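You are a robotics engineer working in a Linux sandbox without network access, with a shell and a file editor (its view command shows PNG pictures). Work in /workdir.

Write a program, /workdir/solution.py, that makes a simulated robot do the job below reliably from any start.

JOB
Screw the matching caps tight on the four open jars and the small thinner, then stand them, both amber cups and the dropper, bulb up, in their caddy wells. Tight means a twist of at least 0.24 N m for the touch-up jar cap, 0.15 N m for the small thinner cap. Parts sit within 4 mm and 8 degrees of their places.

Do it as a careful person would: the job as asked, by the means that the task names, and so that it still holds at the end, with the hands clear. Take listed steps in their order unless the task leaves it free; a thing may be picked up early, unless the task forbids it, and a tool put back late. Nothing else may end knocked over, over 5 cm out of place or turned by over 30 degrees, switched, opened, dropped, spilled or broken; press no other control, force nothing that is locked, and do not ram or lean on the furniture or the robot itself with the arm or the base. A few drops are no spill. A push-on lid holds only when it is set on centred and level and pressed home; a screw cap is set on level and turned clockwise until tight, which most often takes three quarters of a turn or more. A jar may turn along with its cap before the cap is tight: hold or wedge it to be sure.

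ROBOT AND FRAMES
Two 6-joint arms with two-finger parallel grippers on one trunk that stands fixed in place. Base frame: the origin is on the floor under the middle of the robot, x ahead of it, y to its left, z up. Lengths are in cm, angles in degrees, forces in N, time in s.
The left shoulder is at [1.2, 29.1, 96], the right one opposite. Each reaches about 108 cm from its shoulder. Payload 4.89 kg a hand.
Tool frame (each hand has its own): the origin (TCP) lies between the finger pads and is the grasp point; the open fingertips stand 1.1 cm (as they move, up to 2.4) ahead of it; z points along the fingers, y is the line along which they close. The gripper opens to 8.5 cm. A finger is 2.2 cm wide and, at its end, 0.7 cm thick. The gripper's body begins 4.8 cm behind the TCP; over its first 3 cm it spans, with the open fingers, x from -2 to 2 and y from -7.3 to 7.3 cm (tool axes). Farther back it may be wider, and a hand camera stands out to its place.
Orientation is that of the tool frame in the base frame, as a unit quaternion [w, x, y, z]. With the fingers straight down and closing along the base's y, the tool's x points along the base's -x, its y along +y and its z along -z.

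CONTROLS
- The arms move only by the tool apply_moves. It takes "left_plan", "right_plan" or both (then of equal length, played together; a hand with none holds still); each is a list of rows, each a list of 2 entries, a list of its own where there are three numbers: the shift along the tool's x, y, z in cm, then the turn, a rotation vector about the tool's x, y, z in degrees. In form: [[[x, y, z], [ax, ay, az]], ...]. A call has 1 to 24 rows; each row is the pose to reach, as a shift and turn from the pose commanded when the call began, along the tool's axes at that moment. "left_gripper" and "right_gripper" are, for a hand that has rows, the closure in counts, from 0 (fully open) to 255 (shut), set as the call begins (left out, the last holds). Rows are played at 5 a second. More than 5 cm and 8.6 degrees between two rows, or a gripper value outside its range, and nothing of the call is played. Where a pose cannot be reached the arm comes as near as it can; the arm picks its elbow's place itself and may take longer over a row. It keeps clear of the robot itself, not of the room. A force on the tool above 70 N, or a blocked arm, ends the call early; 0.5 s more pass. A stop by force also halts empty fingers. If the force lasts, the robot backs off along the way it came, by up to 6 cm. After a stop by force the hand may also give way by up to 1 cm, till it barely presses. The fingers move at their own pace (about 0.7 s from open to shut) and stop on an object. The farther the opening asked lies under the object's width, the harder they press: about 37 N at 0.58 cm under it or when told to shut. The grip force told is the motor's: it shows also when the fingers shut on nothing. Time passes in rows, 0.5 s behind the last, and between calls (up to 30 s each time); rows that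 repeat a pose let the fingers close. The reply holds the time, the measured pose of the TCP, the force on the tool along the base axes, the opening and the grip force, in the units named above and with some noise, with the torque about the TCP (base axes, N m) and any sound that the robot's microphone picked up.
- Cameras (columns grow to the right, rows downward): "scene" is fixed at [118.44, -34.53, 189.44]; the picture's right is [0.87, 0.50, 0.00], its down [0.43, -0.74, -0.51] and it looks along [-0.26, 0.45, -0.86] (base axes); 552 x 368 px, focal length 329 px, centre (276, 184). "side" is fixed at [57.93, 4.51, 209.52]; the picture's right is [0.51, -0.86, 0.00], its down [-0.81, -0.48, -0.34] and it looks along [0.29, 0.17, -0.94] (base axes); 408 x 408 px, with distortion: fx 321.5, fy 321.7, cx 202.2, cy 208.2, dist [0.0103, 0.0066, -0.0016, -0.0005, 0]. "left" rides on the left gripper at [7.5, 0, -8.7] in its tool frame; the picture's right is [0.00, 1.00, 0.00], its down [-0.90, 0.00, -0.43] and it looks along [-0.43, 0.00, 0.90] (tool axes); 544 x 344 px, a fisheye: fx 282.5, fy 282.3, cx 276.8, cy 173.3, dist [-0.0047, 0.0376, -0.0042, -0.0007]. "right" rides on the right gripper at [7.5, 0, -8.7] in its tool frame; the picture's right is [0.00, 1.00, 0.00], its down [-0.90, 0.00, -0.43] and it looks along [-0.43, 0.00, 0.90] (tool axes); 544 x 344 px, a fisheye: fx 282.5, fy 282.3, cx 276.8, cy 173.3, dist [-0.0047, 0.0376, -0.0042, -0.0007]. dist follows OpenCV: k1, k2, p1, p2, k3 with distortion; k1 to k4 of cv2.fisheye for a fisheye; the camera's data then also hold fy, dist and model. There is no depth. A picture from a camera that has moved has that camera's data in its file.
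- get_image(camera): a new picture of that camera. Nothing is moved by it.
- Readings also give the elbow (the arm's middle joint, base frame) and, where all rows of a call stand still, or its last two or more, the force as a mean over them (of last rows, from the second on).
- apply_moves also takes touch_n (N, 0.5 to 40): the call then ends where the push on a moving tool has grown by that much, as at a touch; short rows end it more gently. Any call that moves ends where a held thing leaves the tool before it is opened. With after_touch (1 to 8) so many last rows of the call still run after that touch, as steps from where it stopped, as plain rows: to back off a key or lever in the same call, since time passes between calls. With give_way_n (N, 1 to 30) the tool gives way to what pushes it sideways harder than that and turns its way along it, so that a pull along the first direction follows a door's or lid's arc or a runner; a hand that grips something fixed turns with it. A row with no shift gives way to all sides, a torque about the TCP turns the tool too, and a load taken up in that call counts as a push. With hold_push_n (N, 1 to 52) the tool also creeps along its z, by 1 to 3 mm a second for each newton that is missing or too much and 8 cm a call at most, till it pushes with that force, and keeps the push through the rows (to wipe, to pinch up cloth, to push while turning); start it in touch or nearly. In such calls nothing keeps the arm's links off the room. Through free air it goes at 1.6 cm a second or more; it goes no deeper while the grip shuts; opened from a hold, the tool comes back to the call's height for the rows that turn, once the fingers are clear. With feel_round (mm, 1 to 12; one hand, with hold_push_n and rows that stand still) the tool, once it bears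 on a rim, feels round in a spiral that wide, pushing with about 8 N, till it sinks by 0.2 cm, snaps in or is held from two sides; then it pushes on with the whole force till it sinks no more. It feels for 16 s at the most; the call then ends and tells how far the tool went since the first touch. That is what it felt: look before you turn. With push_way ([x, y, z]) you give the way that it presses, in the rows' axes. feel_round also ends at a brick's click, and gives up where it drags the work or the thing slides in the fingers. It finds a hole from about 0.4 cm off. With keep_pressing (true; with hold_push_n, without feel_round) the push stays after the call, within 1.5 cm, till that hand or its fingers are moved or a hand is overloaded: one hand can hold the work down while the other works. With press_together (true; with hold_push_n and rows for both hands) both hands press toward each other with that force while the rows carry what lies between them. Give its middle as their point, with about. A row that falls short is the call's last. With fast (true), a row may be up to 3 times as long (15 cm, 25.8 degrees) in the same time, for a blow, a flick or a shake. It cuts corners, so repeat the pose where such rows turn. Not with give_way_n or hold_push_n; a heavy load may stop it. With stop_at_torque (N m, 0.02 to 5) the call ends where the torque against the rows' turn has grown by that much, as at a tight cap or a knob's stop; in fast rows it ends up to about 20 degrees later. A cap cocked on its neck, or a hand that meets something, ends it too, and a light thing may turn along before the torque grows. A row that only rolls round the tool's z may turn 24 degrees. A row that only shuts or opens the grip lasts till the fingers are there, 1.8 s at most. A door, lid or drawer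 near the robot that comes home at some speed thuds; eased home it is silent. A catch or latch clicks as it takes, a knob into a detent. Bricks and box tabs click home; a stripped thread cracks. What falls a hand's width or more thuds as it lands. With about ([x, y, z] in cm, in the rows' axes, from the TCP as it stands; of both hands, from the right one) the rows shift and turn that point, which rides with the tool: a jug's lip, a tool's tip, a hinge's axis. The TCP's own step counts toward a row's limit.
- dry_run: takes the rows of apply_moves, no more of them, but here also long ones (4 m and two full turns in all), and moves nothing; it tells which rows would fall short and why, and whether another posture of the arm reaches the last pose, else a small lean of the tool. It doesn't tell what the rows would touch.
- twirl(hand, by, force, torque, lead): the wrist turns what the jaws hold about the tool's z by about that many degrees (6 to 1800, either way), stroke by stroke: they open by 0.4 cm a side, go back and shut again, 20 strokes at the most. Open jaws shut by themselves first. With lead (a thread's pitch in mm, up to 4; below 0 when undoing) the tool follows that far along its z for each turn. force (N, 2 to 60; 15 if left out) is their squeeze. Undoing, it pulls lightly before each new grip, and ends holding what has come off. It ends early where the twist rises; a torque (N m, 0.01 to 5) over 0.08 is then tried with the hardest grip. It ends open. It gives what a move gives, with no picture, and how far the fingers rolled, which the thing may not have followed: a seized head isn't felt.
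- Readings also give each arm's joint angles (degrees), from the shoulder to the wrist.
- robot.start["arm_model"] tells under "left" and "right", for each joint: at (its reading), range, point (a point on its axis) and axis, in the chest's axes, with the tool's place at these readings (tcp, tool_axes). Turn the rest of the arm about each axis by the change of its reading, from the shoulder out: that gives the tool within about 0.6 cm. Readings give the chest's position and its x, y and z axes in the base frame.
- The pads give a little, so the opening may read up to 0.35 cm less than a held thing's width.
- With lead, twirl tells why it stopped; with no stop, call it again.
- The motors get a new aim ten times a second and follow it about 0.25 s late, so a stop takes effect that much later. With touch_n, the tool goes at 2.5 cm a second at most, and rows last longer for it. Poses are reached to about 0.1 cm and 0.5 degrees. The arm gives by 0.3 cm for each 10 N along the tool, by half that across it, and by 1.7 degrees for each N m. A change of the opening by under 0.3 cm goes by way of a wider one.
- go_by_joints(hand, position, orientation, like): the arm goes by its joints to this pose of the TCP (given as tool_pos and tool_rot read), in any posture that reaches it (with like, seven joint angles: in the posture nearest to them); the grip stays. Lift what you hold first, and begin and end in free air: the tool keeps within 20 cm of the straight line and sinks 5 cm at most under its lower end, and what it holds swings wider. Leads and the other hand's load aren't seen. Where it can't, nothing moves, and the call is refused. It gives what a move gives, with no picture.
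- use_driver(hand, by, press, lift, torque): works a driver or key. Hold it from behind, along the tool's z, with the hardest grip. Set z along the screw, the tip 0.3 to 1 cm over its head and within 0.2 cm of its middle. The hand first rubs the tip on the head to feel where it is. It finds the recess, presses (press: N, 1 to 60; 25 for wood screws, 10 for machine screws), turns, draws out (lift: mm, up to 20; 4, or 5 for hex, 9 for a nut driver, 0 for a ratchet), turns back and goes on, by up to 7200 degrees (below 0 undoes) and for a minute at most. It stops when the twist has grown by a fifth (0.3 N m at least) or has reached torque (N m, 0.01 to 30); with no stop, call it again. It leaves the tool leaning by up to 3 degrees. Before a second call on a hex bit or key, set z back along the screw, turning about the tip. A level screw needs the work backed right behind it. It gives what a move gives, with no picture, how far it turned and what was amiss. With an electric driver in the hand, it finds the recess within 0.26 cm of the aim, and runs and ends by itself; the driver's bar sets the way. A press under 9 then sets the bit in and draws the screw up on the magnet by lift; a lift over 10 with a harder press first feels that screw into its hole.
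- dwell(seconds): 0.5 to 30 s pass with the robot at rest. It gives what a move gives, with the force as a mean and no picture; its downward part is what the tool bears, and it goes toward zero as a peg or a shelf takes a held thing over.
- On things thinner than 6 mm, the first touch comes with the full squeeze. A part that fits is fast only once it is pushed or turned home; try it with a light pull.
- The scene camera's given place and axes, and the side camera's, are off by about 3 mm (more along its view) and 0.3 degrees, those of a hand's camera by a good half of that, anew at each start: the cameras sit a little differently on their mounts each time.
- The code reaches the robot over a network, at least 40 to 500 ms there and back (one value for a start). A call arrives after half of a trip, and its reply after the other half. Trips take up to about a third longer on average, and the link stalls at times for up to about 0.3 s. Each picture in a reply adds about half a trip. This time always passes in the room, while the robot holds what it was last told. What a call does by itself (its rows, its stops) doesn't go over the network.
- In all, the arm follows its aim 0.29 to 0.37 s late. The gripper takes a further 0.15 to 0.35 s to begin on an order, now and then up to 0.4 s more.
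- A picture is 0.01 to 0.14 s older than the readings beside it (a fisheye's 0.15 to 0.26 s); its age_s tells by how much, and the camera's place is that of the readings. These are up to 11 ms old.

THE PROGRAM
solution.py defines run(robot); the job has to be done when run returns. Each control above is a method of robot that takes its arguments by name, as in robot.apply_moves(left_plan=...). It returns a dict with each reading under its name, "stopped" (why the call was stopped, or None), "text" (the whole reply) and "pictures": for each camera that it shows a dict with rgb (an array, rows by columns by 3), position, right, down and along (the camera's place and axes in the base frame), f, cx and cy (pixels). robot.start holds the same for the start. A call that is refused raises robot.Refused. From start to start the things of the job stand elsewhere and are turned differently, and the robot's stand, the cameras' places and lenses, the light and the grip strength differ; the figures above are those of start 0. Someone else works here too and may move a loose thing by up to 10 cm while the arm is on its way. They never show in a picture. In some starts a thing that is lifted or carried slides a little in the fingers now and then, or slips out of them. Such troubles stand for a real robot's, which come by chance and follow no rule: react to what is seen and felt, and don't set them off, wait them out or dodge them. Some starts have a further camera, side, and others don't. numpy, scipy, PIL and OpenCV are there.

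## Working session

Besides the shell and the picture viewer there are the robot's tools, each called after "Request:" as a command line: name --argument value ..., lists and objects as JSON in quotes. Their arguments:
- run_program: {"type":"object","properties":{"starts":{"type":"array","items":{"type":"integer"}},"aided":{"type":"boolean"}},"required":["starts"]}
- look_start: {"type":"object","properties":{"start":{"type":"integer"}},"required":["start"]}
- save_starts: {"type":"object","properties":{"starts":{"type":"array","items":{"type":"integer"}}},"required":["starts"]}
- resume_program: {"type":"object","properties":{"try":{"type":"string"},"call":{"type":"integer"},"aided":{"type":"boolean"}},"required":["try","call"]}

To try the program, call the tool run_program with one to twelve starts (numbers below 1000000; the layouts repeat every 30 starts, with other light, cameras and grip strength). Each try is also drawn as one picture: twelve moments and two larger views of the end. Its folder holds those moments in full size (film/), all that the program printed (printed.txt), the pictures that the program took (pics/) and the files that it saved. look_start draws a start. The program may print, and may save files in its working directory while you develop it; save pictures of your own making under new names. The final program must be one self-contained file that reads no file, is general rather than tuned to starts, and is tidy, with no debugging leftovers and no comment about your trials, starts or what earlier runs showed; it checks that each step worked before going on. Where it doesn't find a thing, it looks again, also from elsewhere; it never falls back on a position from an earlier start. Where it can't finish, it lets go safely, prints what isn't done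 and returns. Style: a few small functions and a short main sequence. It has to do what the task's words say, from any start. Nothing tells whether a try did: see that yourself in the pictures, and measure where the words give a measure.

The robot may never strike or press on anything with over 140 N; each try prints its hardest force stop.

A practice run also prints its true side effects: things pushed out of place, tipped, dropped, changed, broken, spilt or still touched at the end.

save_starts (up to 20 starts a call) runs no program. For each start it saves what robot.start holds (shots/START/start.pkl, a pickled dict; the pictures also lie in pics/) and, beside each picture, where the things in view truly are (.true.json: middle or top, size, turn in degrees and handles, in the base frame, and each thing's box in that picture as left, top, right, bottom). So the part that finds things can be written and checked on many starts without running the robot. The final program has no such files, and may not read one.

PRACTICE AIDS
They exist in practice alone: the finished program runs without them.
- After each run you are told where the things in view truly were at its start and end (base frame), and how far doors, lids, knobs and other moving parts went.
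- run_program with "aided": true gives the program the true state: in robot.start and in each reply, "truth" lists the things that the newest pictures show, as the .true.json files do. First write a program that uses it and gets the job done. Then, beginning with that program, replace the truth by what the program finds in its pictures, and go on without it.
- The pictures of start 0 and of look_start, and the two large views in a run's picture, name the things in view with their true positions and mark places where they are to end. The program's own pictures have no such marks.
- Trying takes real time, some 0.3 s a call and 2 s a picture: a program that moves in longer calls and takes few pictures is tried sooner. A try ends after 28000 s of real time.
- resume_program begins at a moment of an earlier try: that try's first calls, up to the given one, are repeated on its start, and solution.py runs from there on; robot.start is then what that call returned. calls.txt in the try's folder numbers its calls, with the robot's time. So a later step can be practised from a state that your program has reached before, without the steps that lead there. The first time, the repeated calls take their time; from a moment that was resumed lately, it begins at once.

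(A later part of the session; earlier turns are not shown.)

```bash
cd /workdir && cat src/10_head.py src/20_kin.py src/30_arm.py
```

```text
"""Caps four touch-up jars and a thinner bottle, then stands them, two cups and a dropper in a caddy.

Units are cm, degrees and N, in the base frame. A pose is (x, y, z, heading, tilt) of a TCP: at tilt 0
the fingers point straight down, and a positive tilt swings them toward the heading.
"""
from collections import namedtuple
from copy import copy

import cv2
import numpy as np
from scipy.optimize import least_squares, linear_sum_assignment
from scipy.spatial import Delaunay, cKDTree
from scipy.spatial.transform import Rotation

# ---------------------------------------------------------------- the things of the job

# Arcs are the circles that show on a standing thing: (radius, height, which half shows). A thing's tint
# is its colour as a share of the table's, taken at tint_height; usual_score is how well its arcs tend to show.
WHOLE, NEAR, FAR = 0, -1, 1
Shape = namedtuple('Shape', 'radius height top_width tint_height usual_score arcs')
JAR = Shape(1.7, 4.9, 2.7, 2.0, 0.27, ((1.68, 3.0, WHOLE), (1.66, 0.7, NEAR), (1.38, 4.9, FAR)))
JAR_CAP = Shape(1.7, 1.7, 3.35, 1.7, 0.34, ((1.63, 1.7, WHOLE), (1.65, 0.1, NEAR)))
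CAPPED_JAR = Shape(1.7, 5.2, 3.35, 5.2, 0.28, ((1.63, 5.2, WHOLE), (1.66, 0.7, NEAR)))
BOTTLE = Shape(2.1, 9.6, 2.3, 5.0, 0.22, ((1.17, 9.65, WHOLE), (2.16, 0.5, NEAR), (2.16, 3.7, NEAR)))
BOTTLE_CAP = Shape(1.5, 1.6, 3.0, 1.6, 0.3, ((1.48, 1.65, WHOLE), (1.48, 0.1, NEAR)))
CAPPED_BOTTLE = Shape(2.1, 9.9, 3.0, 9.9, 0.22, ((1.48, 9.9, WHOLE), (2.16, 0.5, NEAR), (2.16, 3.7, NEAR)))
CUP = Shape(2.2, 3.8, 4.3, 1.5, 0.38, ((2.19, 3.85, WHOLE), (1.56, 0.1, NEAR)))
DROPPER = Shape(1.2, 10.7, 1.3, 9.6, None, ())
BULB_TO_TIP, MOST_LEAN = 9.2, 0.62

# A thing that lies on its side is gripped at its top end: so high over the table and so far from its foot, toward
# which its axis falls by the slope. Its parts are cones, each as (distance from the foot, radius) of its two ends.
Lying = namedtuple('Lying', 'height length slope parts')
LYING = {DROPPER: Lying(0.7, BULB_TO_TIP, 2.3, (((0, 0.6), (10.6, 0.6)),)),
         CAPPED_JAR: Lying(1.7, 4.35, 0, (((0, 1.68), (2.9, 1.68)), ((3.5, 1.65), (5.2, 1.65)))),
         CAPPED_BOTTLE: Lying(2.0, 9.1, -1, (((0, 2.1), (6.2, 2.1)), ((8.3, 1.5), (9.9, 1.5)))),
         CUP: Lying(2.05, 3.2, 8.5, (((0, 1.56), (3.85, 2.19)),)),
         JAR_CAP: Lying(1.67, 0.85, 0, (((0, 1.67), (1.7, 1.67)),)),
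         BOTTLE_CAP: Lying(1.5, 0.8, 0, (((0, 1.5), (1.6, 1.5)),))}

# For each paint, the tints of its open jar and of its cap.
PAINTS = {'blue': ((0.24, 0.27, 0.35), (0.23, 0.36, 0.75)), 'red': ((0.5, 0.23, 0.21), (0.82, 0.22, 0.18)),
          'silver': ((0.5, 0.53, 0.53), (0.52, 0.53, 0.55)), 'black': ((0.23, 0.23, 0.21), (0.2, 0.2, 0.2))}
MILKY, WHITE, AMBER, RUBBER = (0.85, 0.86, 0.84), (1.07, 1.08, 1.1), (0.8, 0.58, 0.35), (0.8, 0.3, 0.22)

# What a cap makes of a vessel, the twist that counts as tight and the one to aim for (N m),
# and how high over its foot the other hand holds the vessel meanwhile.
Closure = namedtuple('Closure', 'shape least_twist twist hold_height')
CLOSURES = {JAR: Closure(CAPPED_JAR, 0.24, 0.37, 1.6), BOTTLE: Closure(CAPPED_BOTTLE, 0.15, 0.24, 4.5)}

# Wells in the caddy's own frame: x, y and the radius of the mouth as it shows.
WELLS = {'blue jar': (-2.43, -7.23, 2.25), 'red jar': (-2.43, -2.41, 2.25),
         'silver jar': (-2.43, 2.41, 2.25), 'black jar': (-2.43, 7.23, 2.25),
         'dropper': (2.78, -8.43, 0.45), 'first cup': (2.78, -4.22, 1.985),
         'second cup': (2.78, 1.19, 1.985), 'thinner': (2.78, 7.01, 2.25)}
CADDY_HALF, CADDY_HEIGHT, WELL_DEPTH = np.array([5.8, 10.2]), 2.4, 1.85

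# How a cap goes onto its neck and the other things into their wells: how deep, with what push, and how far
# off the middle at most. On a miss the push acts at the lever's length toward the right place.
Fit = namedtuple('Fit', 'depth push slack lever')
FITS = {JAR_CAP: Fit(1.0, 8, 0.07, 1.3), BOTTLE_CAP: Fit(1.0, 8, 0.07, 1.15),
        CAPPED_JAR: Fit(WELL_DEPTH, 8, 0.13, -1.7), CAPPED_BOTTLE: Fit(WELL_DEPTH, 8, 0.13, -2.0),
        CUP: Fit(WELL_DEPTH, 4, 0.2, -1.6), DROPPER: Fit(WELL_DEPTH, 4, 0.2, 0.0)}

WORK_AREA = np.array([78.0, 5.0, 74.0 + CADDY_HEIGHT])
UP = np.array([0.0, 0.0, 1.0])


class Setback(Exception):
    """A step did not work; it may be tried again after a fresh look."""


class Thing:
    """A thing of the job and what is known of it."""

    def __init__(self, name, shape, tint, cap=None):
        self.name, self.shape, self.tint = name, shape, tint
        self.cap, self.closure = cap, CLOSURES.get(shape)   # the cap is None once it is on
        self.place = None       # the middle of its foot; if it lies, the spot under its top end
        self.pointing = None    # if it lies, the bearing of its foot
        self.lean = 0 * UP      # how far the standing dropper's bulb is off the plumb line
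        self.tumbled = False    # whether it is a cap that may have landed upside down
        self.needs_tightening, self.stowed = cap is not None, False
        self.setbacks = 0

    @property
    def lying(self):
        return None if self.pointing is None else LYING[self.shape]

    @property
    def fallen(self):
        return self.lying and self.shape is not DROPPER

    @property
    def done(self):
        return self.stowed and np.linalg.norm(self.lean) < MOST_LEAN

    def posed(self, pointing):
        """The thing as it would be if it lay with its foot toward this bearing, or stood (None)."""
        twin = copy(self)
        twin.pointing = pointing
        return twin

    def outline(self):
        """Points on its surface."""
        if self.lying:
            arch = np.array([direction(self.pointing + 90), UP, direction(self.pointing - 90)])
            return np.vstack([self.place + axis_point(self.lying, self.pointing, distance) + radius * arch
                              for ends in self.lying.parts for distance, radius in sections(ends, 0.7)])
        ring = self.place + self.shape.radius * direction(np.arange(0, 360, 30))
        return np.vstack([ring + height * UP for height in np.arange(self.shape.height, 0, -1.2)])


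def things_of_the_job():
    """In the order in which they go into the caddy; the jars' row would bar the way to a dropper lying beside it."""
    cups = [Thing(name, CUP, AMBER) for name in ('first cup', 'second cup')]
    jars = [Thing(f'{paint} jar', JAR, jar, Thing(f'{paint} cap', JAR_CAP, cap))
            for paint, (jar, cap) in PAINTS.items()]
    thinner = Thing('thinner', BOTTLE, MILKY, Thing('thinner cap', BOTTLE_CAP, WHITE))
    return cups + [Thing('dropper', DROPPER, RUBBER)] + jars + [thinner]


def axis_point(lying, pointing, distance):
    """The point of a lying thing's axis at this distance from its foot, measured from the thing's place."""
    return lying.height * UP + (lying.length - distance) * (direction(pointing) - np.radians(lying.slope) * UP)


def sections(ends, step):
    """Distance from the foot and radius, at about every step along a cone from end to end."""
    return np.linspace(*ends, round((ends[1][0] - ends[0][0]) / step) + 1)


def spun(points, degrees):
    return Rotation.from_euler('z', degrees, degrees=True).apply(np.reshape(points, (-1, 3))).reshape(np.shape(points))


def direction(degrees):
    angle = np.radians(degrees)
    return np.stack([np.cos(angle), np.sin(angle), 0 * angle], -1)


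def bearing(vector):
    return np.degrees(np.arctan2(vector[1], vector[0]))


def wrapped(degrees, around, period=360):
    return around + (degrees - around + period / 2) % period - period / 2


def apart(a, b):
    """Horizontal distance."""
    return np.linalg.norm(np.asarray(a)[..., :2] - np.asarray(b)[..., :2], axis=-1)


# ---------------------------------------------------------------- geometry of the arms and hands

MIRROR = {'left': -1.0, 'right': 1.0}
ARM_BASE = np.array([6.0, -42.0, 96.0])
UPPER_ARM, FOREARM, WRIST_ASIDE, WRIST_LINK, TOOL_LENGTH = 42.5, 39.2, 13.4, 10.0, 24.2
LONGEST_SPAN, ROLL_LIMIT = 81.0, 168.0
HEADINGS = np.arange(-165, 166, 15)     # those that are tried, from the neutral one
HAND_CAMERA = np.array([7.5, 0.0, -8.7])
GRIP_DEPTH, ELBOW_ROOM = 1.2, 1.4    # how far the fingertips reach down a thing, and open beyond its width
RISE = 6.0 * UP     # how far a hand goes straight up from a thing, and straight down to it


def tool_axes(pose):
    heading, tilt = np.radians(pose[..., 3]), np.radians(pose[..., 4])
    ch, sh, ct, st = np.cos(heading), np.sin(heading), np.cos(tilt), np.sin(tilt)
    columns = ((-ch * ct, -sh * ct, -st), (-sh, ch, 0 * ch), (ch * st, sh * st, -ct))
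    return np.stack([np.stack(column, -1) for column in columns], -1)


def shifted(pose, shift):
    return pose + np.r_[shift, 0, 0]


def raised(pose, height):
    return np.maximum(pose, [-np.inf, -np.inf, height, -np.inf, -np.inf])


def posture(hand, pose):
    """Span from shoulder to wrist, and the angles of the base, elbow and three wrist joints."""
    pose = pose * [1, MIRROR[hand], 1, MIRROR[hand], 1]
    wrist = pose[..., :3] - TOOL_LENGTH * tool_axes(pose)[..., 2] - ARM_BASE
    out = np.maximum(np.hypot(wrist[..., 0], wrist[..., 1]), WRIST_ASIDE + 0.1)
    base = np.arctan2(wrist[..., 1], wrist[..., 0]) - np.arcsin(WRIST_ASIDE / out)
    heading, tilt = np.radians(pose[..., 3]) - base, np.radians(pose[..., 4])
    aside = np.arcsin(np.sin(heading) * np.sin(tilt))
    pitch = np.arctan2(np.cos(heading) * np.sin(tilt), np.cos(tilt))
    roll = np.arctan2(np.sin(heading) * np.cos(tilt), np.cos(heading))
    roll = roll + 2 * np.pi * np.round((heading - roll) / (2 * np.pi))
    ahead = np.sqrt(out ** 2 - WRIST_ASIDE ** 2) - WRIST_LINK * np.cos(pitch)
    high = wrist[..., 2] - WRIST_LINK * np.sin(pitch)
    span = np.hypot(ahead, high)
    elbow = np.arccos(np.clip((span ** 2 - UPPER_ARM ** 2 - FOREARM ** 2) / (2 * UPPER_ARM * FOREARM), -1, 1))
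    lift = np.arctan2(ahead, high) - np.arctan2(FOREARM * np.sin(elbow), UPPER_ARM + FOREARM * np.cos(elbow))
    return (span, *np.degrees([base, elbow, lift + elbow + pitch, aside, roll]))


def reachable(hand, pose):
    span, _, elbow, bend, aside, roll = posture(hand, pose)
    return ((span <= LONGEST_SPAN) & (elbow < 145) & (bend > -20) & (bend < 255)
            & (np.abs(aside) < 70) & (np.abs(roll) <= ROLL_LIMIT + 1))


def neutral_heading(hand, point):
    """The heading at which the wrist's roll is in the middle of its range, fingers straight down."""
    return MIRROR[hand] * posture(hand, np.r_[point[:3], 0, 0])[1]


def drawn_in(hand, pose):
    """The pose, moved toward the arm's base by as much as it is too far out."""
    inward = direction(bearing(ARM_BASE * [1, MIRROR[hand], 1] - pose[:3]))
    for _ in range(3):
        pose = shifted(pose, inward * max(0.0, posture(hand, pose)[0] - LONGEST_SPAN + 0.05))
    return pose


def way_between(start, goal, step, turn):
    """Poses after start up to goal. The wrist moves in a straight line, which keeps them within reach."""
    ends = np.array([start, goal])
    wrists = ends[:, :2] - TOOL_LENGTH * tool_axes(ends)[:, :2, 2]
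    change = goal - start
    swing = np.radians(abs(change[3])) * TOOL_LENGTH * np.abs(np.sin(np.radians(ends[:, 4]))).max()
    length = max(np.linalg.norm(change[:3]), apart(*wrists) + swing)
    count = max(1, int(np.ceil(max(length / step, np.hypot(*change[3:]) / turn))))
    share = np.arange(1, count + 1)[:, None] / count
    poses = start + share * change
    poses[:, :2] = wrists[0] + share * (wrists[1] - wrists[0]) + TOOL_LENGTH * tool_axes(poses)[:, :2, 2]
    return poses


def fingertip(opening):
    """How far the fingertips stand ahead of the TCP."""
    return 2.45 - 5.7 + np.sqrt(5.7 ** 2 - (opening / 2 - 0.55) ** 2)


def foot_in_hand(shape, tilt):
    """Where, in the tool frame, the middle of a thing's foot lies when its top is gripped at this tilt."""
    sin, cos, tip = np.sin(np.radians(tilt)), np.cos(np.radians(tilt)), fingertip(shape.top_width)
    pad, up = np.array([0.5 * sin / cos, 0, tip - 0.6]), np.array([-sin, 0, -cos])
    lowest_corner = np.array([1.1 * np.sign(tilt), 0, tip])
    return pad + up * (GRIP_DEPTH - (pad - lowest_corner) @ up - shape.height)


def pose_for(point, in_hand, heading, tilt):
    """The pose that brings a point of the tool frame to a point of the base frame."""
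    pose = np.stack(np.broadcast_arrays(*point, heading, tilt), -1).astype(float)
    pose[..., :3] -= tool_axes(pose) @ in_hand
    return pose


def opening_for(shape):
    return shape.top_width + ELBOW_ROOM


def hand_boxes(opening):
    """The hand as boxes in the tool frame: (least x, most x, half width in y, least z, most z)."""
    tip, half = fingertip(opening), opening / 2
    return np.array([(-1.1, 1.1, half + 0.7, tip - 0.7, tip), (-1.1, 1.1, half + 1.3, tip - 3.8, tip - 0.7),
                     (-1.6, 1.6, half + 3.2, tip - 6.0, tip - 3.8), (-2.0, 2.0, 7.1, -9.0, tip - 6.0),
                     (-5.2, 3.8, 3.8, -24.0, -6.0), (3.0, 10.0, 3.0, -11.8, -8.1)])


def clearance(pose, opening, points):
    """The least distance from the hand to any of the points."""
    points = points[apart(points, pose) < 20]
    x, y, z = ((points - pose[:3]) @ tool_axes(pose)).T[:, :, None]
    x0, x1, half, z0, z1 = hand_boxes(opening).T
    gaps = np.stack([np.maximum(x0 - x, x - x1), np.abs(y) - half, np.maximum(z0 - z, z - z1)])
    distance = np.linalg.norm(np.maximum(gaps, 0), axis=0) + np.minimum(gaps.max(0), 0)
    return distance.min(initial=10.0)


# ---------------------------------------------------------------- commanding the arms

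# Length and turn of one row, and whether the rows are fast ones.
Pace = namedtuple('Pace', 'step turn fast')
BRISK, LADEN, GENTLE = Pace(8.0, 18.0, True), Pace(5.0, 18.0, True), Pace(2.5, 7.0, False)
SHUT, CUP_SQUEEZE = 0.0, 3.9    # openings to ask for; a thin cup is squeezed only lightly


class Arm:
    """One arm. Each move starts from the measured pose, so errors never add up."""

    def __init__(self, robot, hand, readings):
        self.robot, self.hand, self.readings = robot, hand, readings
        self.rest = np.array([46.0, -46.0 * MIRROR[hand], 102.0, 0.0, 0.0])
        self.mount = np.zeros(6)    # how the hand camera sits off its given place and axes
        self.load = None            # the thing in the fingers
        self.foot = None            # the middle of its foot, in the tool frame
        self.origin = None          # the pose in which it was lifted
        self.load_width = None      # the opening at which it is held

    def read(self, name):
        return np.array(self.readings[f'{self.hand}_{name}'], float)

    @property
    def axes(self):
        return Rotation.from_quat(np.roll(self.read('tool_rot'), -1)).as_matrix()

    @property
    def pose(self):
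        axes, joints = self.axes, self.read('joint angles')
        heading = wrapped(bearing([axes[1, 1], -axes[0, 1]]), MIRROR[self.hand] * (joints[0] - joints[6]))
        return np.r_[self.read('tool_pos'), heading, bearing([-axes[2, 2], -axes[2, 0]])]

    @property
    def opening(self):
        return float(self.read('gripper_width'))

    @property
    def hang(self):
        """How far the fingers or their load may reach below the TCP."""
        return np.linalg.norm(self.foot) + 1 if self.load else 2.5

    @property
    def roll_left(self):
        """How far the wrist can still roll clockwise, fingers straight down."""
        return self.pose[3] - neutral_heading(self.hand, self.pose) - HEADINGS[0]

    def point(self, in_hand):
        return self.read('tool_pos') + self.axes @ in_hand

    def holds(self, width):
        return self.read('grasp_force') > 1 and abs(self.opening - width) < 0.6

    def play(self, rows, opening=None, **options):
        """Plays rows and returns why they were stopped, if they were."""
        if opening is not None:
            options[f'{self.hand}_gripper'] = int(np.clip(round((8.52 - opening) * 30), 0, 255))
        try:
            reply = self.robot.apply_moves(**{f'{self.hand}_plan': np.asarray(rows, float).tolist()}, **options)
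        except self.robot.Refused as refusal:
            raise Setback(f'a move was refused: {refusal}')
        self.readings.update(reply)
        if self.load and not self.holds(self.load_width):
            raise self.slip()
        return reply['stopped']

    def slip(self):
        """Tells what has become of a load that no longer feels right: the fingers close on it anew, or on nothing."""
        self.readings.update(self.robot.dwell(seconds=3))
        thing, self.load_width = self.load, self.opening
        thing.tumbled = thing.shape in (JAR_CAP, BOTTLE_CAP)
        if self.opening < 0.3 or not self.holds(self.opening):
            self.load = None
        return Setback(f'the {thing.name} slipped {"in" if self.load else "out of"} the fingers')

    def stay(self, rows=1, **options):
        return self.play(np.zeros((rows, 2, 3)), **options)

    def squeeze(self, opening):
        """Closes the fingers; the order is repeated if it is cut short."""
        for _ in range(3):
            if not self.stay(opening=opening):
                return

    def roll(self, degrees, per_row=22.0, **options):
        """Turns about the tool's own z, clockwise seen from above."""
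        count = int(np.ceil(abs(degrees) / per_row))
        rows = np.zeros((count, 2, 3))
        rows[:, 1, 2] = np.arange(1, count + 1) * degrees / count
        return self.play(rows, **options)

    def follow(self, poses, **options):
        for first in range(0, len(poses), 24):
            part, axes = np.array(poses[first:first + 24]), self.axes
            give = self.read('contact_force') @ axes * [0.015, 0.015, 0.03]
            shifts = (part[:, :3] - self.read('tool_pos')) @ axes + give * (np.linalg.norm(give) > 0.05)
            turns = Rotation.from_matrix(axes.T @ tool_axes(part)).as_rotvec(degrees=True)
            stopped = self.play(np.stack([shifts, turns], 1), **options)
            if stopped:
                return stopped
        return None

    def move(self, *goals, pace=GENTLE, **options):
        """Moves through free air, by way of each goal."""
        poses = [self.pose]
        for goal in goals:
            poses += [*way_between(poses[-1], goal, pace.step, pace.turn)] + [goal] * pace.fast
        stopped = self.follow(poses[1:] + poses[-1:] * pace.fast, fast=pace.fast, **options)
        if stopped or np.linalg.norm(self.pose[:3] - goals[-1][:3]) > 1.5:
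            raise Setback(f'the {self.hand} hand did not arrive: {stopped or "it fell short"}')

    def settle(self, goal, within):
        for _ in range(3):
            if apart(self.pose, goal) > within or abs(self.pose[2] - goal[2]) > 0.25:
                self.move(goal)

    def lower(self, goal):
        """Comes down to the goal, ever more slowly. Returns how far above it something was touched; else 0."""
        for over, step in ((RISE, 2.0), (1.8 * UP, 1.0), (0 * UP, 0.3)):
            if self.follow(way_between(self.pose, shifted(goal, over), step, GENTLE.turn), touch_n=4):
                return self.pose[2] - goal[2]
        return 0.0

    def rise(self):
        self.move(drawn_in(self.hand, shifted(self.pose, RISE)))

    def press_down(self, force):
        """Sinks for a moment, or till the tool bears down with this force."""
        self.stay(4, hold_push_n=force, push_way=(-UP @ self.axes).tolist())

    def take(self, thing, foot):
        """Counts the thing, its foot now at this point, as the load and lifts it."""
        self.load, self.foot, self.origin = thing, (foot - self.pose[:3]) @ self.axes * [1, 0, 1], self.pose
        self.load_width, thing.place = self.opening, None
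        self.rise()

    def release(self):
        """Lets go; just barely at first, so that the thing comes to rest between the fingers."""
        width, self.load = self.opening, None
        self.stay(4, opening=width + 0.35)
        self.stay(opening=width + ELBOW_ROOM)
        self.rise()

    def view(self):
        return View(self.robot.get_image(camera=self.hand)['pictures'][self.hand], self.mount)
```

```bash
cd /workdir && cat src/50_plan.py src/60_look.py
```

```text
# ---------------------------------------------------------------- the table, and ways to grip what is on it

TILTS, UPRIGHT_DROPPER_TILTS, STAND_UP_TILTS = (0, 15, -15, 30, -30, 45, -45), (43, 52), (45, -45)
DETOUR = 4      # the cost of carrying a thing elsewhere first
Grip = namedtuple('Grip', 'cost arm tilt heading')
Errand = namedtuple('Errand', 'cost taker carrier spot pointing', defaults=(None,) * 4)


class Bench:
    """The arms, and what is known of the table before them."""

    def __init__(self, robot):
        readings = dict(robot.start)
        self.robot, self.arms = robot, [Arm(robot, hand, readings) for hand in MIRROR]
        self.things = things_of_the_job()
        self.caddy = np.r_[WORK_AREA, 0.0]
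        self.clutter = np.zeros((0, 3))     # points over places that are not bare table
        self.footholds = []                 # places where things have stood: there is table between them
        self.surveys, self.first_views, self.first_clutter = 0, [], None

    @property
    def table(self):
        return self.caddy[2] - CADDY_HEIGHT

    def other(self, arm):
        return self.arms[arm is self.arms[0]]

    def with_caps(self):
        return self.things + [thing.cap for thing in self.things if thing.cap]

    def floor_of_well(self, thing):
        return well_at(self.caddy, thing.name) - WELL_DEPTH * UP

    def grips(self, tilts=TILTS):
        return [Grip(abs(tilt) / 30, arm, tilt, None) for arm in self.arms for tilt in tilts]

    def obstacles(self, but=None):
        """Points on the caddy and on the things of the job, but for the one of this name."""
        top = (grid((0, 0, 0), 1, 0.1) * [*CADDY_HALF, 0]).reshape(-1, 3)
        outlines = [thing.outline() for thing in self.with_caps() if thing.name != but and thing.place is not None]
        return np.vstack([self.caddy[:3] + spun(top, self.caddy[3]), *outlines])

    def free_spots(self, thing):
        """Places on the table where the thing could stand, each with a cost for want of room; cheapest first."""
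        spots = grid([*self.caddy[:2], self.table], 42, 1.5).reshape(-1, 3)
        spots = spots[Delaunay(np.array(self.footholds)[:, :2]).find_simplex(spots[:, :2]) >= 0]
        taken = cKDTree(np.vstack([self.obstacles(thing.name), self.clutter])[:, :2])
        footprint = np.unique(np.vstack([thing.outline() - thing.place, UP])[:, :2], axis=0)
        rooms = taken.query(spots[:, None, :2] + footprint)[0].min(1)
        costs = np.maximum(0, 3 - rooms) + apart(spots, thing.place) / 100
        return [(costs[index], spots[index]) for index in costs.argsort() if rooms[index] > 1.2]


def awkwardness(bench, arm, poses, thing):
    """The cost of handling the thing in each pose: the higher, the less room there is; inf where it won't do."""
    costs, opening = np.full(len(poses), np.inf), opening_for(thing.cap.shape if thing.cap else thing.shape)
    within_reach = np.flatnonzero(reachable(arm.hand, poses) & reachable(arm.hand, shifted(poses, RISE)))
    obstacles = bench.obstacles(thing.name) if len(within_reach) else None
    for index in within_reach:
        room = clearance(poses[index], opening, obstacles)
        if room > 0.3:
            costs[index] = max(0, 1.5 - room) + 0.5 * max(0, 1 - clearance(poses[index], opening, bench.clutter))
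    return costs


def lying_pose(arm, thing, place, tilt):
    """The pose that grips the top end of a thing lying at this place, with the fingers slanting toward its foot."""
    heading = wrapped(thing.pointing + 180 * (tilt < 0), neutral_heading(arm.hand, place))
    height = max(thing.lying.height, GRIP_DEPTH + 0.2)
    back = max(0, 2.7 * abs(np.sin(np.radians(tilt))) - thing.lying.length)     # keeps the fingertips short of the foot
    in_hand = foot_in_hand(thing.shape._replace(height=height), tilt)
    return pose_for(place - back * direction(thing.pointing), in_hand, heading, tilt)


def regrips(bench, grips, thing, place, turning=False):
    """Those grips that also work for the thing at this place, each at its best heading there, cheapest first.

    For turning a cap on, all headings have to work, and the first of a clockwise turn is given."""
    shape, options = thing.closure.shape if turning else thing.shape, []
    for cost, arm, tilt, _ in grips:
        neutral = neutral_heading(arm.hand, place)
        if thing.lying:
            poses = lying_pose(arm, thing, place, tilt)[None]
        else:
            poses = pose_for(place, foot_in_hand(shape, tilt), neutral + HEADINGS, tilt)
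        costs = awkwardness(bench, arm, poses, thing)
        best = -1 if turning else (costs + np.abs(poses[:, 3] - neutral) / 1000).argmin()
        options.append(Grip(cost + (costs.max() if turning else costs[best]), arm, tilt, poses[best, 3]))
    return sorted((grip for grip in options if grip.cost < np.inf), key=lambda grip: grip.cost)


def plan_detour(bench, grips, carriers, thing, turning):
    """The best errand in which one of the carriers brings the thing to a spot where one of the grips works."""
    best = Errand(np.inf)
    for crowding, spot in bench.free_spots(thing) if grips and carriers else ():
        if DETOUR + crowding + grips[0].cost + carriers[0].cost + 0.1 > best.cost:
            break
        takers = regrips(bench, grips, thing, spot, turning)
        bringers = takers and regrips(bench, carriers, thing, spot)
        cost = DETOUR + crowding + takers[0].cost + bringers[0].cost if bringers else np.inf
        if cost < best.cost:
            best = Errand(cost, takers[0], bringers[0], spot, thing.pointing)
    return best


def plan_errand(bench, grips, thing, turning=False):
    """The best of the grips for the thing. If none works where it is, also where to carry it first, and how.

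    A lying thing may be turned on the way."""
    takers = regrips(bench, grips, thing, thing.place, turning)
    if takers:
        return Errand(takers[0].cost, takers[0])
    carriers = regrips(bench, bench.grips(), thing, thing.place)
    for pointing in (thing.pointing, 90, -90, 0, 45, -45, 135, -135) if thing.lying else (None,):
        errand = plan_detour(bench, grips, carriers, thing.posed(pointing), turning)
        if errand.taker:
            break
    return errand


def slant(grip):
    """The bearing toward which the fingers slant."""
    return grip.heading + 180 * (grip.tilt < 0)


def tipped(grip, thing):
    """The grip on a lying thing once it stands, from that on it as it lies, or the other way round."""
    return grip._replace(tilt=grip.tilt - np.sign(grip.tilt) * (90 - thing.lying.slope)) if thing.lying else grip


def stowing_grips(bench, thing):
    """The grips with which the thing, taken from the table, can be put into its well."""
    grips = bench.grips(UPRIGHT_DROPPER_TILTS if thing.lying else TILTS)
    return [tipped(grip, thing) for grip in regrips(bench, grips, thing.posed(None), bench.floor_of_well(thing))]


def righting_grips(bench, thing):
    """The grips with which the thing can be tipped. That takes room, so those of the nearer arm come first."""
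    grips = [grip._replace(cost=apart(thing.place, grip.arm.rest) / 15) for grip in bench.grips(STAND_UP_TILTS)]
    return sorted(grips, key=lambda grip: grip.cost)


def within_grasp(bench, thing):
    """Whether a hand gets at the thing now; if not, others may have to be cleared away first."""
    grips = righting_grips(bench, thing) if thing.fallen else stowing_grips(bench, thing)
    return plan_errand(bench, grips, thing).taker is not None


def room_for(bench, grip, thing, pointings):
    """The best free spot on which this grip can set the thing down, posed as early in the list as may be.

    Also returns the grip as it is there."""
    for posed in map(thing.posed, pointings):
        for _, spot in bench.free_spots(posed):
            for there in regrips(bench, [grip], posed, spot):
                return spot, there
    raise Setback(f'there is no room for the {thing.name}')


# ---------------------------------------------------------------- moving about and looking

TALLEST = 11.8      # over the table, of all that stands in the work area
SURVEY_AIMS = np.array([(-9, -32), (9, -32), (9, -10), (-9, -10)])      # the right hand's, in the caddy's frame
CALIBRATION_LOOKS = ((0, 25), (70, 0), (150, -15))                      # heading from the neutral one, and tilt


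def cross_over(bench, arm, goal, **options):
    """Goes to the goal, or to above it, at a height that is clear of everything."""
    height = bench.table + TALLEST + arm.hang
    way = [drawn_in(arm.hand, raised(pose, height)) for pose in (arm.pose, goal)]
    pace = BRISK if not arm.load else GENTLE if arm.load.cap else LADEN
    arm.move(*way[int(arm.pose[2] > height - 1):], pace=pace, **options)


def travel(bench, arm, goal, **options):
    """Crosses over, with the other arm out of the way."""
    other = bench.other(arm)
    if apart(other.pose, other.rest) > 3:
        cross_over(bench, other, other.rest)
    cross_over(bench, arm, goal, **options)


def look_at(bench, arm, target, heading, tilt=0, distance=24):
    """A view of the target, past any load, from the reachable pose nearest to this heading and tilt."""
    headings, tilts = np.meshgrid(neutral_heading(arm.hand, target) + HEADINGS, np.arange(-45, 46, 5))
    rays = np.array([(-0.2, -0.28, 0.94), (-0.2, 0.28, 0.94)] if arm.load else [(-0.22, 0, 0.975)])
    poses = np.array([pose_for(target, HAND_CAMERA + distance * ray, headings, tilts) for ray in rays])
    poses = raised(poses.reshape(-1, 5), bench.table + TALLEST + arm.hang)
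    poses = poses[reachable(arm.hand, poses)]
    if not len(poses):
        raise Setback(f'the {arm.hand} hand gets no view')
    travel(bench, arm, poses[(np.abs(poses[:, 3:] - [heading, tilt]) @ [1, 6]).argmin()])
    return arm.view()


def look_around(bench, arm):
    """Views of the arm's half of the table and of the caddy; each survey takes them from somewhat elsewhere."""
    mirror, turn = MIRROR[arm.hand], wrapped(bench.caddy[3], 0, 180)
    middle = bench.caddy[:3] + min(bench.surveys, 3) * direction(137.0 * bench.surveys)
    aims = [middle + spun([x, y * mirror, -CADDY_HEIGHT], turn) for x, y in SURVEY_AIMS]
    outward = neutral_heading(arm.hand, middle)
    return ([look_at(bench, arm, aim, turn, distance=34) for aim in aims]
            + [look_at(bench, arm, middle, outward + mirror * heading, tilt) for heading, tilt in CALIBRATION_LOOKS])


def glimpse_caddy(bench, views):
    """Takes the best likeness to the caddy in these views and the fixed cameras' as its rough pose."""
    for camera in bench.robot.start['pictures'].keys() - MIRROR.keys():
        views = views + [View(bench.robot.get_image(camera=camera)['pictures'][camera])]
    score, caddy = max((spot_caddy(view, WORK_AREA, 36) for view in views), key=lambda match: match[0])
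    if score > 0.4:
        bench.caddy = caddy


def find_caddy(bench, views):
    """Fits the caddy's exact pose, and with it the hand cameras' mounts, to views, {hand: views}."""
    caddy, mounts, agreeing = calibrate(views, bench.caddy, {arm.hand: arm.mount for arm in bench.arms})
    if agreeing < sum(1 if thing.stowed else 4.5 for thing in bench.things):    # empty wells show much better
        glimpse_caddy(bench, sum(views.values(), []))
        raise Setback('the caddy is not where it seemed to be')
    bench.caddy = caddy
    for arm in bench.arms:
        arm.mount = mounts[arm.hand]


def find_things(bench, views):
    """Finds the things on the table. Those that do not clearly stand there may be in their wells or lie fallen."""
    middle = np.r_[bench.caddy[:2], bench.table]
    places = grid(middle, 48, 0.2)
    sought = [thing for thing in bench.with_caps() if not thing.stowed and thing.shape is not DROPPER]
    found = sight_standing(views, sought, places, ~over_caddy(places, bench.caddy, 1)) if sought else {}
    bench.footholds += [sighting.place for sighting in found.values()]
    bench.footholds += [*middle + spun([[-5, -9, 0], [-5, 9, 0], [5, 0, 0]], bench.caddy[3])]
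    for thing in bench.with_caps():
        _, thing.place, thing.pointing = found.get(thing, UNSEEN)
        if thing.shape is DROPPER and not thing.stowed:
            thing.place, thing.pointing = sight_dropper(views, middle, 48, bench.caddy)
    for thing in bench.things:
        if thing.place is None and not thing.needs_tightening:
            thing.stowed = shows_at(views, thing, bench.floor_of_well(thing))
            thing.place = bench.floor_of_well(thing) if thing.stowed else None
        if thing.shape is DROPPER:
            thing.lean = sight_lean(views, thing.place) if thing.stowed else 0 * UP
    for thing in sought if bench.first_views else ():
        if thing.shape in LYING and not thing.stowed and found.get(thing, UNSEEN).fit < 0.75:
            find_fallen(bench, views, thing, grid(middle, 48, 0.3), found.get(thing, UNSEEN))


def find_fallen(bench, views, thing, places, rival=UNSEEN):
    """Takes the thing to lie on its side at one of the places, unless the rival sighting is better."""
    taken = np.vstack([bench.obstacles(thing.name), bench.first_clutter])
    fallen = sight_fallen(views, thing, places, taken, bench.first_views)
    _, thing.place, thing.pointing = max(rival, fallen, key=lambda sighting: sighting.fit)


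def find_clutter(bench, views):
    """Notes what else lies on the table. Nothing of it is touched."""
    places = grid([*bench.caddy[:2], bench.table], 48, 0.4)
    points = places[::2, ::2][sight_clutter(views, places)[::2, ::2]] + 2 * UP
    known = cKDTree(bench.obstacles()[:, :2]).query(points[:, :2])[0] < 2
    bench.clutter = points[~known]


def survey(bench):
    """Looks the table over with both hands and finds everything anew."""
    if not bench.surveys:
        glimpse_caddy(bench, [])
    try:
        views = {arm.hand: look_around(bench, arm) for arm in bench.arms}
    finally:
        bench.surveys += 1
    find_caddy(bench, views)
    views = sum(views.values(), [])
    find_things(bench, views)
    find_clutter(bench, views)
    if not bench.first_views:
        bench.first_views, bench.first_clutter = views, bench.clutter


def look_again(bench, grip, thing):
    """Takes the thing's exact place from a close look."""
    view, pointing = look_at(bench, grip.arm, thing.outline().mean(0), grip.heading), thing.pointing
    if thing.shape is DROPPER:
        thing.place, thing.pointing = sight_dropper([view], thing.place, 4, bench.caddy)
    elif thing.lying:
        find_fallen(bench, [view], thing, grid(thing.place, 0.3, 0.15))
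    else:
        thing.place = confirm(view, thing)
    if thing.place is None:
        raise Setback(f'the {thing.name} is not where it was')
    if thing.fallen:
        thing.pointing = wrapped(thing.pointing, pointing, 180)     # a cap's two ends look alike
```

```bash
cd /workdir && cat src/70_skills.py src/80_main.py
```

```text
# ---------------------------------------------------------------- picking, placing and fitting

MOST_DABS = 20


def load_at(grip, point):
    """The pose of this grip that brings the load's foot to the point."""
    return pose_for(point, grip.arm.foot, grip.heading, grip.tilt)


def come_down(bench, arm, goal, **options):
    """Travels to above the goal and comes down to it. Returns how far above it something was touched; else 0."""
    travel(bench, arm, shifted(goal, RISE), **options)
    return arm.lower(goal)


def grasp(bench, arm, pose, thing):
    if come_down(bench, arm, pose, opening=opening_for(thing.shape) + 2 * np.linalg.norm(thing.lean)) > 0.5:
        raise Setback(f'the fingers met something on their way down to the {thing.name}')
    arm.settle(pose, 0.15)
    arm.squeeze(CUP_SQUEEZE if thing.shape is CUP else SHUT)
    if not arm.holds(thing.shape.top_width):
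        raise Setback(f'the fingers did not close on the {thing.name}')


def pick_up(bench, grip, thing):
    look_again(bench, grip, thing)
    if thing.lying:
        pose = lying_pose(grip.arm, thing, thing.place, grip.tilt)
    else:
        pose = pose_for(thing.place, foot_in_hand(thing.shape, grip.tilt), grip.heading, grip.tilt)
    grasp(bench, grip.arm, pose, thing)
    grip.arm.take(thing, thing.place)


def set_down(bench, arm, pose):
    """Lowers the load till the table bears it, with the hand at about this pose, and lets go."""
    short = come_down(bench, arm, shifted(pose, -UP))
    if not 0.2 < short < 2.2:
        bench.clutter = np.vstack([bench.clutter, arm.point(arm.foot)])
        raise Setback(f'the {arm.load.name} did not come to rest on the table')
    arm.load.place = np.r_[arm.point(arm.foot)[:2], bench.table]
    arm.release()


def fetch(bench, grips, thing, turning=False):
    """Returns the best of the grips for the thing, after carrying it to where that works if need be."""
    _, taker, carrier, spot, pointing = plan_errand(bench, grips, thing, turning)
    if not taker:
        raise Setback(f'no hand gets at the {thing.name}')
    if carrier:
        pick_up(bench, regrips(bench, [carrier], thing, thing.place)[0], thing)
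        set_down(bench, carrier.arm, load_at(carrier, spot))
        thing.pointing = pointing
    return taker


def count_as_standing(arm):
    """The load, taken as it lay, is to come down on its foot."""
    thing = arm.load
    arm.foot = arm.foot + axis_point(thing.lying, thing.pointing, 0) @ tool_axes(arm.origin) * [1, 0, 1]
    thing.pointing = None


def feel_down(bench, grip, point, height):
    """Lowers the load's foot toward a point, down to this height over it. Returns whether it touched.

    A touch tells how far the load has slid up or down in the fingers."""
    arm = grip.arm
    short = come_down(bench, arm, load_at(grip, point + height * UP))
    if short + height > 1.3:
        raise Setback(f'the {arm.load.name} met something on its way down')
    if short:
        arm.foot = arm.foot - (short + height) * UP @ arm.axes
    return bool(short)


def dab(arm, pose, fit):
    """Hops over to the pose, where the load would just touch, and bears down. Returns how far it sinks."""
    hop, press = shifted(pose, 0.35 * UP), shifted(pose, -0.25 * UP)
    arm.follow([np.r_[arm.pose[:2], hop[2], arm.pose[3:]], hop, hop, press, press, press])
    for _ in range(5):
        if arm.read('contact_force')[2] < 0.5 * fit.push and pose[2] - arm.pose[2] < fit.depth + 0.9:
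            arm.press_down(fit.push)
    return pose[2] - arm.pose[2]


def after_miss(belief, spots, arm, fit):
    """The belief in each spot as the right one, after a miss: it is not here, and it lies where the lever points."""
    foot, force = arm.point(arm.foot), arm.read('contact_force')
    moment = 100 * arm.read('moment') - np.cross(foot - arm.pose[:3], force)
    push, distance = max(force[2], 1), apart(spots, foot) + 1e-6
    misfit = apart(fit.lever * (spots - foot) / distance[..., None], np.cross(UP, moment) / push)
    belief = belief * (0.05 + np.exp(-0.5 * (misfit / (0.5 + 2.5 / push)) ** 2))
    belief = belief * (1 - 0.8 * np.exp(-0.5 * (distance / fit.slack) ** 2))
    return cv2.GaussianBlur(belief / belief.max(), (0, 0), 1.5)


def home_in(grip, mouth, twiddle=0):
    """Dabs the load onto the mouth, each time where it most likely goes in, till it does; sliding would drag the work.

    The hand turns by the twiddle between dabs."""
    arm, fit = grip.arm, FITS[grip.arm.load.shape]
    spots = grid(mouth, 1.1, 0.02)
    belief = (1 + (apart(spots, mouth) / 0.4) ** 2) ** -2
    for count in range(MOST_DABS):
        aim = summit(cv2.GaussianBlur(belief, (0, 0), 5), spots)
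        sunk = dab(arm, load_at(grip._replace(heading=grip.heading - twiddle * count), aim), fit)
        if sunk > fit.depth + 0.9:
            break
        if sunk > 0.6 * fit.depth:
            return
        arm.foot = arm.foot + min(sunk, 0) * UP @ arm.axes     # an early touch: the load has slid down in the fingers
        belief = after_miss(belief, spots, arm, fit)
    raise Setback(f'the {arm.load.name} did not go home')


# ---------------------------------------------------------------- righting what has fallen

def make_room(bench, thing):
    """Carries the nearest things away from this one, if no hand gets at it."""
    others = [other for other in bench.with_caps() if other is not thing and other.place is not None]
    loose = sorted((other for other in others if not other.stowed), key=lambda other: apart(other.place, thing.place))
    for other in loose[:2]:
        if within_grasp(bench, thing):
            return
        bench.clutter = np.vstack([bench.clutter, *grid(thing.place, 4, 1)])
        grip = fetch(bench, bench.grips(), other)
        spot, end = room_for(bench, grip, other, [other.pointing])
        pick_up(bench, grip, other)
        set_down(bench, end.arm, load_at(end, spot))


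def stand_up(bench, thing):
    """Takes a thing that has fallen over by its top end and tips it back onto its foot."""
    make_room(bench, thing)
    start = fetch(bench, righting_grips(bench, thing), thing)
    spot, end = room_for(bench, tipped(start, thing), thing, [None])
    pick_up(bench, start, thing)
    count_as_standing(end.arm)
    set_down(bench, end.arm, load_at(end, spot))


def is_upside_down(bench, grip, cap):
    """Feels the cap's middle with a corner of the shut fingertips, which sinks in only at the open end."""
    look_again(bench, grip, cap)
    top, corner = cap.place + cap.shape.height * UP, np.array([1.1 * np.sign(grip.tilt), 0, fingertip(SHUT)])
    come_down(bench, grip.arm, pose_for(top - 0.8 * UP, corner, grip.heading, grip.tilt), opening=SHUT)
    sunk = top[2] - grip.arm.point(corner)[2]
    grip.arm.rise()
    return sunk > 0.4


def lay_down(bench, start, cap):
    """Tips a cap that is upside down onto its rim, from where a second tip brings it onto its open end."""
    spot, end = room_for(bench, start._replace(tilt=-start.tilt), cap, slant(start) + np.arange(0, 360, 15))
    pick_up(bench, start, cap)
    end.arm.foot -= axis_point(LYING[cap.shape], slant(end), 0) @ tool_axes(load_at(end, spot)) * [1, 0, 1]
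    set_down(bench, end.arm, load_at(end, spot))
    cap.pointing = slant(end) + 180


def turn_right_way_up(bench, cap):
    for _ in range(3):
        cap.tumbled = True
        if cap.fallen:
            stand_up(bench, cap)
        grip = fetch(bench, righting_grips(bench, cap), cap)
        cap.tumbled = is_upside_down(bench, grip, cap)
        if not cap.tumbled:
            return
        lay_down(bench, grip, cap)
    raise Setback(f'the {cap.name} does not come right way up')


# ---------------------------------------------------------------- the steps of the job

MEETING_POINT = np.array([66.0, -8.0, 96.0])    # where the left hand holds a vessel whose cap the right one turns


def seat_cap(bench, turn, vessel):
    """Sets the held cap on the neck. It first touches down off centre, where it cannot go on, to feel the rim."""
    arm, cap, mouth = turn.arm, vessel.cap, vessel.place + vessel.shape.height * UP
    if not feel_down(bench, turn, mouth + 0.5 * direction(turn.heading + 90), -1.0):
        raise Setback(f'the {vessel.name} is not where it was')
    home_in(turn, mouth, twiddle=5)
    seat, arm.foot = mouth - FITS[cap.shape].depth * UP, foot_in_hand(cap.shape, 0)
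    if np.linalg.norm(arm.point(arm.foot) - seat) > 0.4:    # it has slid in the fingers and would not turn true
        arm.release()
        grasp(bench, arm, pose_for(seat, arm.foot, turn.heading, 0), cap)
        arm.load = cap


def start_thread(arm):
    """Turns the seated cap as far as the wrist goes. It sinks meanwhile if the thread has taken."""
    arm.press_down(12)
    height, angle = arm.pose[2], min(arm.roll_left, 300)
    arm.roll(angle, hold_push_n=12)
    if not 0.1 < height - arm.pose[2] < 0.6:
        arm.roll(-angle, hold_push_n=4)
        raise Setback(f'the {arm.load.name} did not take the thread')


def put_cap_on(bench, vessel):
    """Screws the cap on loosely and lifts the vessel by it. Returns the arm that did."""
    cap = vessel.cap
    grips = [min(bench.grips([0]), key=lambda grip: 1.2 * plan_errand(bench, [grip], vessel, turning=True).cost
                 + plan_errand(bench, [grip], cap).cost)]
    turn = fetch(bench, grips, vessel, turning=True)
    pick_up(bench, fetch(bench, grips, cap), cap)
    look_again(bench, turn, vessel)
    seat_cap(bench, turn, vessel)
    start_thread(turn.arm)
    vessel.shape, vessel.tint, vessel.cap = vessel.closure.shape, cap.tint, None
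    turn.arm.take(vessel, np.r_[turn.arm.point(turn.arm.foot)[:2], bench.table])
    return turn.arm


def hold_still(holder, vessel):
    holder.squeeze(SHUT)
    if not holder.holds(2 * vessel.shape.radius - 0.15):
        raise Setback(f'the other hand did not close on the {vessel.name}')


def turn_tight(arm, holder, vessel):
    """Turns the cap in long strokes while it runs freely, then in short steps. Returns the twist reached."""
    twist = 0.0
    for _ in range(30):
        if arm.roll_left < 12:
            holder.stay(opening=6.5)
            arm.roll(-300)
            hold_still(holder, vessel)
        if twist < 0.06:
            arm.roll(min(arm.roll_left - 6, 190), per_row=8, stop_at_torque=0.08)
        arm.roll(4 if twist < 0.6 * vessel.closure.twist else 2.5, per_row=2)
        if apart(arm.read('contact_force'), holder.read('contact_force')) / 2 > 9:
            raise Setback(f'the {vessel.name} does not turn true between the hands')
        twist = (arm.read('moment')[2] - holder.read('moment')[2]) / 2
        if twist > vessel.closure.twist:
            break
    return twist


def tighten(bench, arm, vessel):
    """Turns the cap tight in mid-air, while the other hand holds the vessel from the side."""
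    holder, mirror = bench.other(arm), MIRROR[arm.hand]
    meeting, waist = MEETING_POINT * [1, mirror, 1], arm.foot - [0, 0, vessel.closure.hold_height]
    travel(bench, arm, pose_for(meeting, waist, neutral_heading(arm.hand, meeting) + 160, 0))
    hold = pose_for(arm.point(waist), [0, 0, 1.0], -50 * mirror, 80)
    before = shifted(hold, -8 * tool_axes(hold)[:, 2])
    holder.move(before, pace=BRISK, opening=6.5)
    holder.move(hold)
    holder.settle(hold, 0.12)
    hold_still(holder, vessel)
    vessel.needs_tightening = turn_tight(arm, holder, vessel) < 1.25 * vessel.closure.least_twist
    holder.stay(opening=6.5)
    holder.move(before)
    if vessel.needs_tightening:
        raise Setback(f'the cap of the {vessel.name} did not come tight')


def close(bench, vessel):
    if vessel.fallen:
        stand_up(bench, vessel)
    if vessel.cap and (vessel.cap.tumbled or vessel.cap.fallen):
        turn_right_way_up(bench, vessel.cap)
    if vessel.cap:
        arm = put_cap_on(bench, vessel)
    else:
        grip = fetch(bench, bench.grips([0]), vessel)
        pick_up(bench, grip, vessel)
        arm = grip.arm
    tighten(bench, arm, vessel)
    set_down(bench, arm, arm.origin)


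def stow(bench, thing):
    floor = bench.floor_of_well(thing)
    start = fetch(bench, stowing_grips(bench, thing), thing)
    end = regrips(bench, [tipped(start, thing)], thing.posed(None), floor)[0]
    pick_up(bench, start, thing)
    if thing.lying:
        count_as_standing(end.arm)
    view = look_at(bench, end.arm, floor + WELL_DEPTH * UP, end.heading)
    mouth = sight_wells(view, bench.caddy, [thing.name], 0.8).get(thing.name)
    if mouth is None:
        raise Setback(f'the well for the {thing.name} is not where it was')
    feel_down(bench, end, mouth, 0.5)
    home_in(end, mouth)
    thing.place, thing.stowed = floor, True
    end.arm.release()
    if not shows_at([look_at(bench, end.arm, floor + thing.shape.height * UP, end.heading)], thing, floor):
        raise Setback(f'the {thing.name} does not show in its well')


def straighten(bench, dropper):
    """Takes the dropper, which leans in its well, by the bulb and swings it upright."""
    grips = regrips(bench, bench.grips(), dropper, dropper.place)
    if not grips:
        raise Setback(f'no hand gets at the {dropper.name}')
    _, arm, tilt, heading = grips[0]
    pivot, in_hand = dropper.place + UP, foot_in_hand(DROPPER._replace(height=BULB_TO_TIP - 0.8), tilt)
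    slant = np.degrees(dropper.lean @ direction(heading) / (BULB_TO_TIP - 1))
    grasp(bench, arm, pose_for(pivot, in_hand, heading, tilt - slant), dropper)
    arm.move(pose_for(pivot + 0.15 * UP, in_hand, heading, tilt))
    arm.release()
    dropper.lean = 0 * UP


def free_hands(bench):
    """Backs the empty hands away from whatever they were at, and sets down what is still held."""
    for arm in sorted(bench.arms, key=lambda arm: arm.load is not None):
        if arm.load:
            put_back(bench, arm)
        elif arm.pose[2] < bench.table + TALLEST or arm.pose[4] > 60:
            arm.stay(opening=arm.opening + ELBOW_ROOM)
            arm.move(drawn_in(arm.hand, shifted(arm.pose, -8 * arm.axes[:, 2])))


def put_back(bench, arm):
    """Sets the load down where it was taken, or on a free spot if that has proved blocked."""
    pose, thing = arm.origin, arm.load
    foot = pose[:3] + tool_axes(pose) @ arm.foot
    if apart(bench.clutter, foot).min(initial=9) < 1:
        thing.place = foot
        spot, grip = room_for(bench, Grip(0, arm, pose[4], None), thing, [thing.pointing])
        pose = load_at(grip, spot)
    arm.rise()
    set_down(bench, arm, pose)


# ---------------------------------------------------------------- the job

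MOST_SETBACKS, MOST_ROUNDS = 5, 20


def to_do(bench):
    """The things that do not yet stand right in their wells and are still worth another try."""
    return [thing for thing in bench.things if not thing.done and thing.setbacks < MOST_SETBACKS]


def attempt(step, bench, thing):
    try:
        step(bench, thing)
    except Setback:
        thing.setbacks += 1
        raise


def require_seen(bench, thing):
    for part in filter(None, (thing, thing.cap)):
        if part.place is None:
            raise Setback(f'the {part.name} is not to be seen')


def work(bench):
    """All caps first, starting with those that lie nearest to their vessels; then the caddy."""
    for thing in to_do(bench):
        attempt(require_seen, bench, thing)
    vessels = [thing for thing in to_do(bench) if thing.needs_tightening]
    for vessel in sorted(vessels, key=lambda vessel: apart(vessel.place, (vessel.cap or vessel).place)):
        attempt(close, bench, vessel)
    while to_do(bench):
        thing = next((thing for thing in to_do(bench) if within_grasp(bench, thing)), to_do(bench)[0])
        attempt(straighten if thing.stowed else stand_up if thing.fallen else stow, bench, thing)


def wind_up(bench):
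    try:
        free_hands(bench)
        for arm in bench.arms:
            cross_over(bench, arm, arm.rest)
    except Setback as setback:
        print(f'Setback: {setback}.')
    for thing in bench.things:
        if thing.needs_tightening:
            print(f'Not done: the {thing.name} is not closed tight.')
        if not thing.done:
            print(f'Not done: the {thing.name} does not stand upright in its well.')


def run(robot):
    """Looks and works in rounds, till a look shows everything in its well."""
    bench = Bench(robot)
    for _ in range(MOST_ROUNDS):
        try:
            free_hands(bench)
            survey(bench)
            if not to_do(bench):
                break
            work(bench)
        except Setback as setback:
            print(f'Setback: {setback}.')
    wind_up(bench)
```

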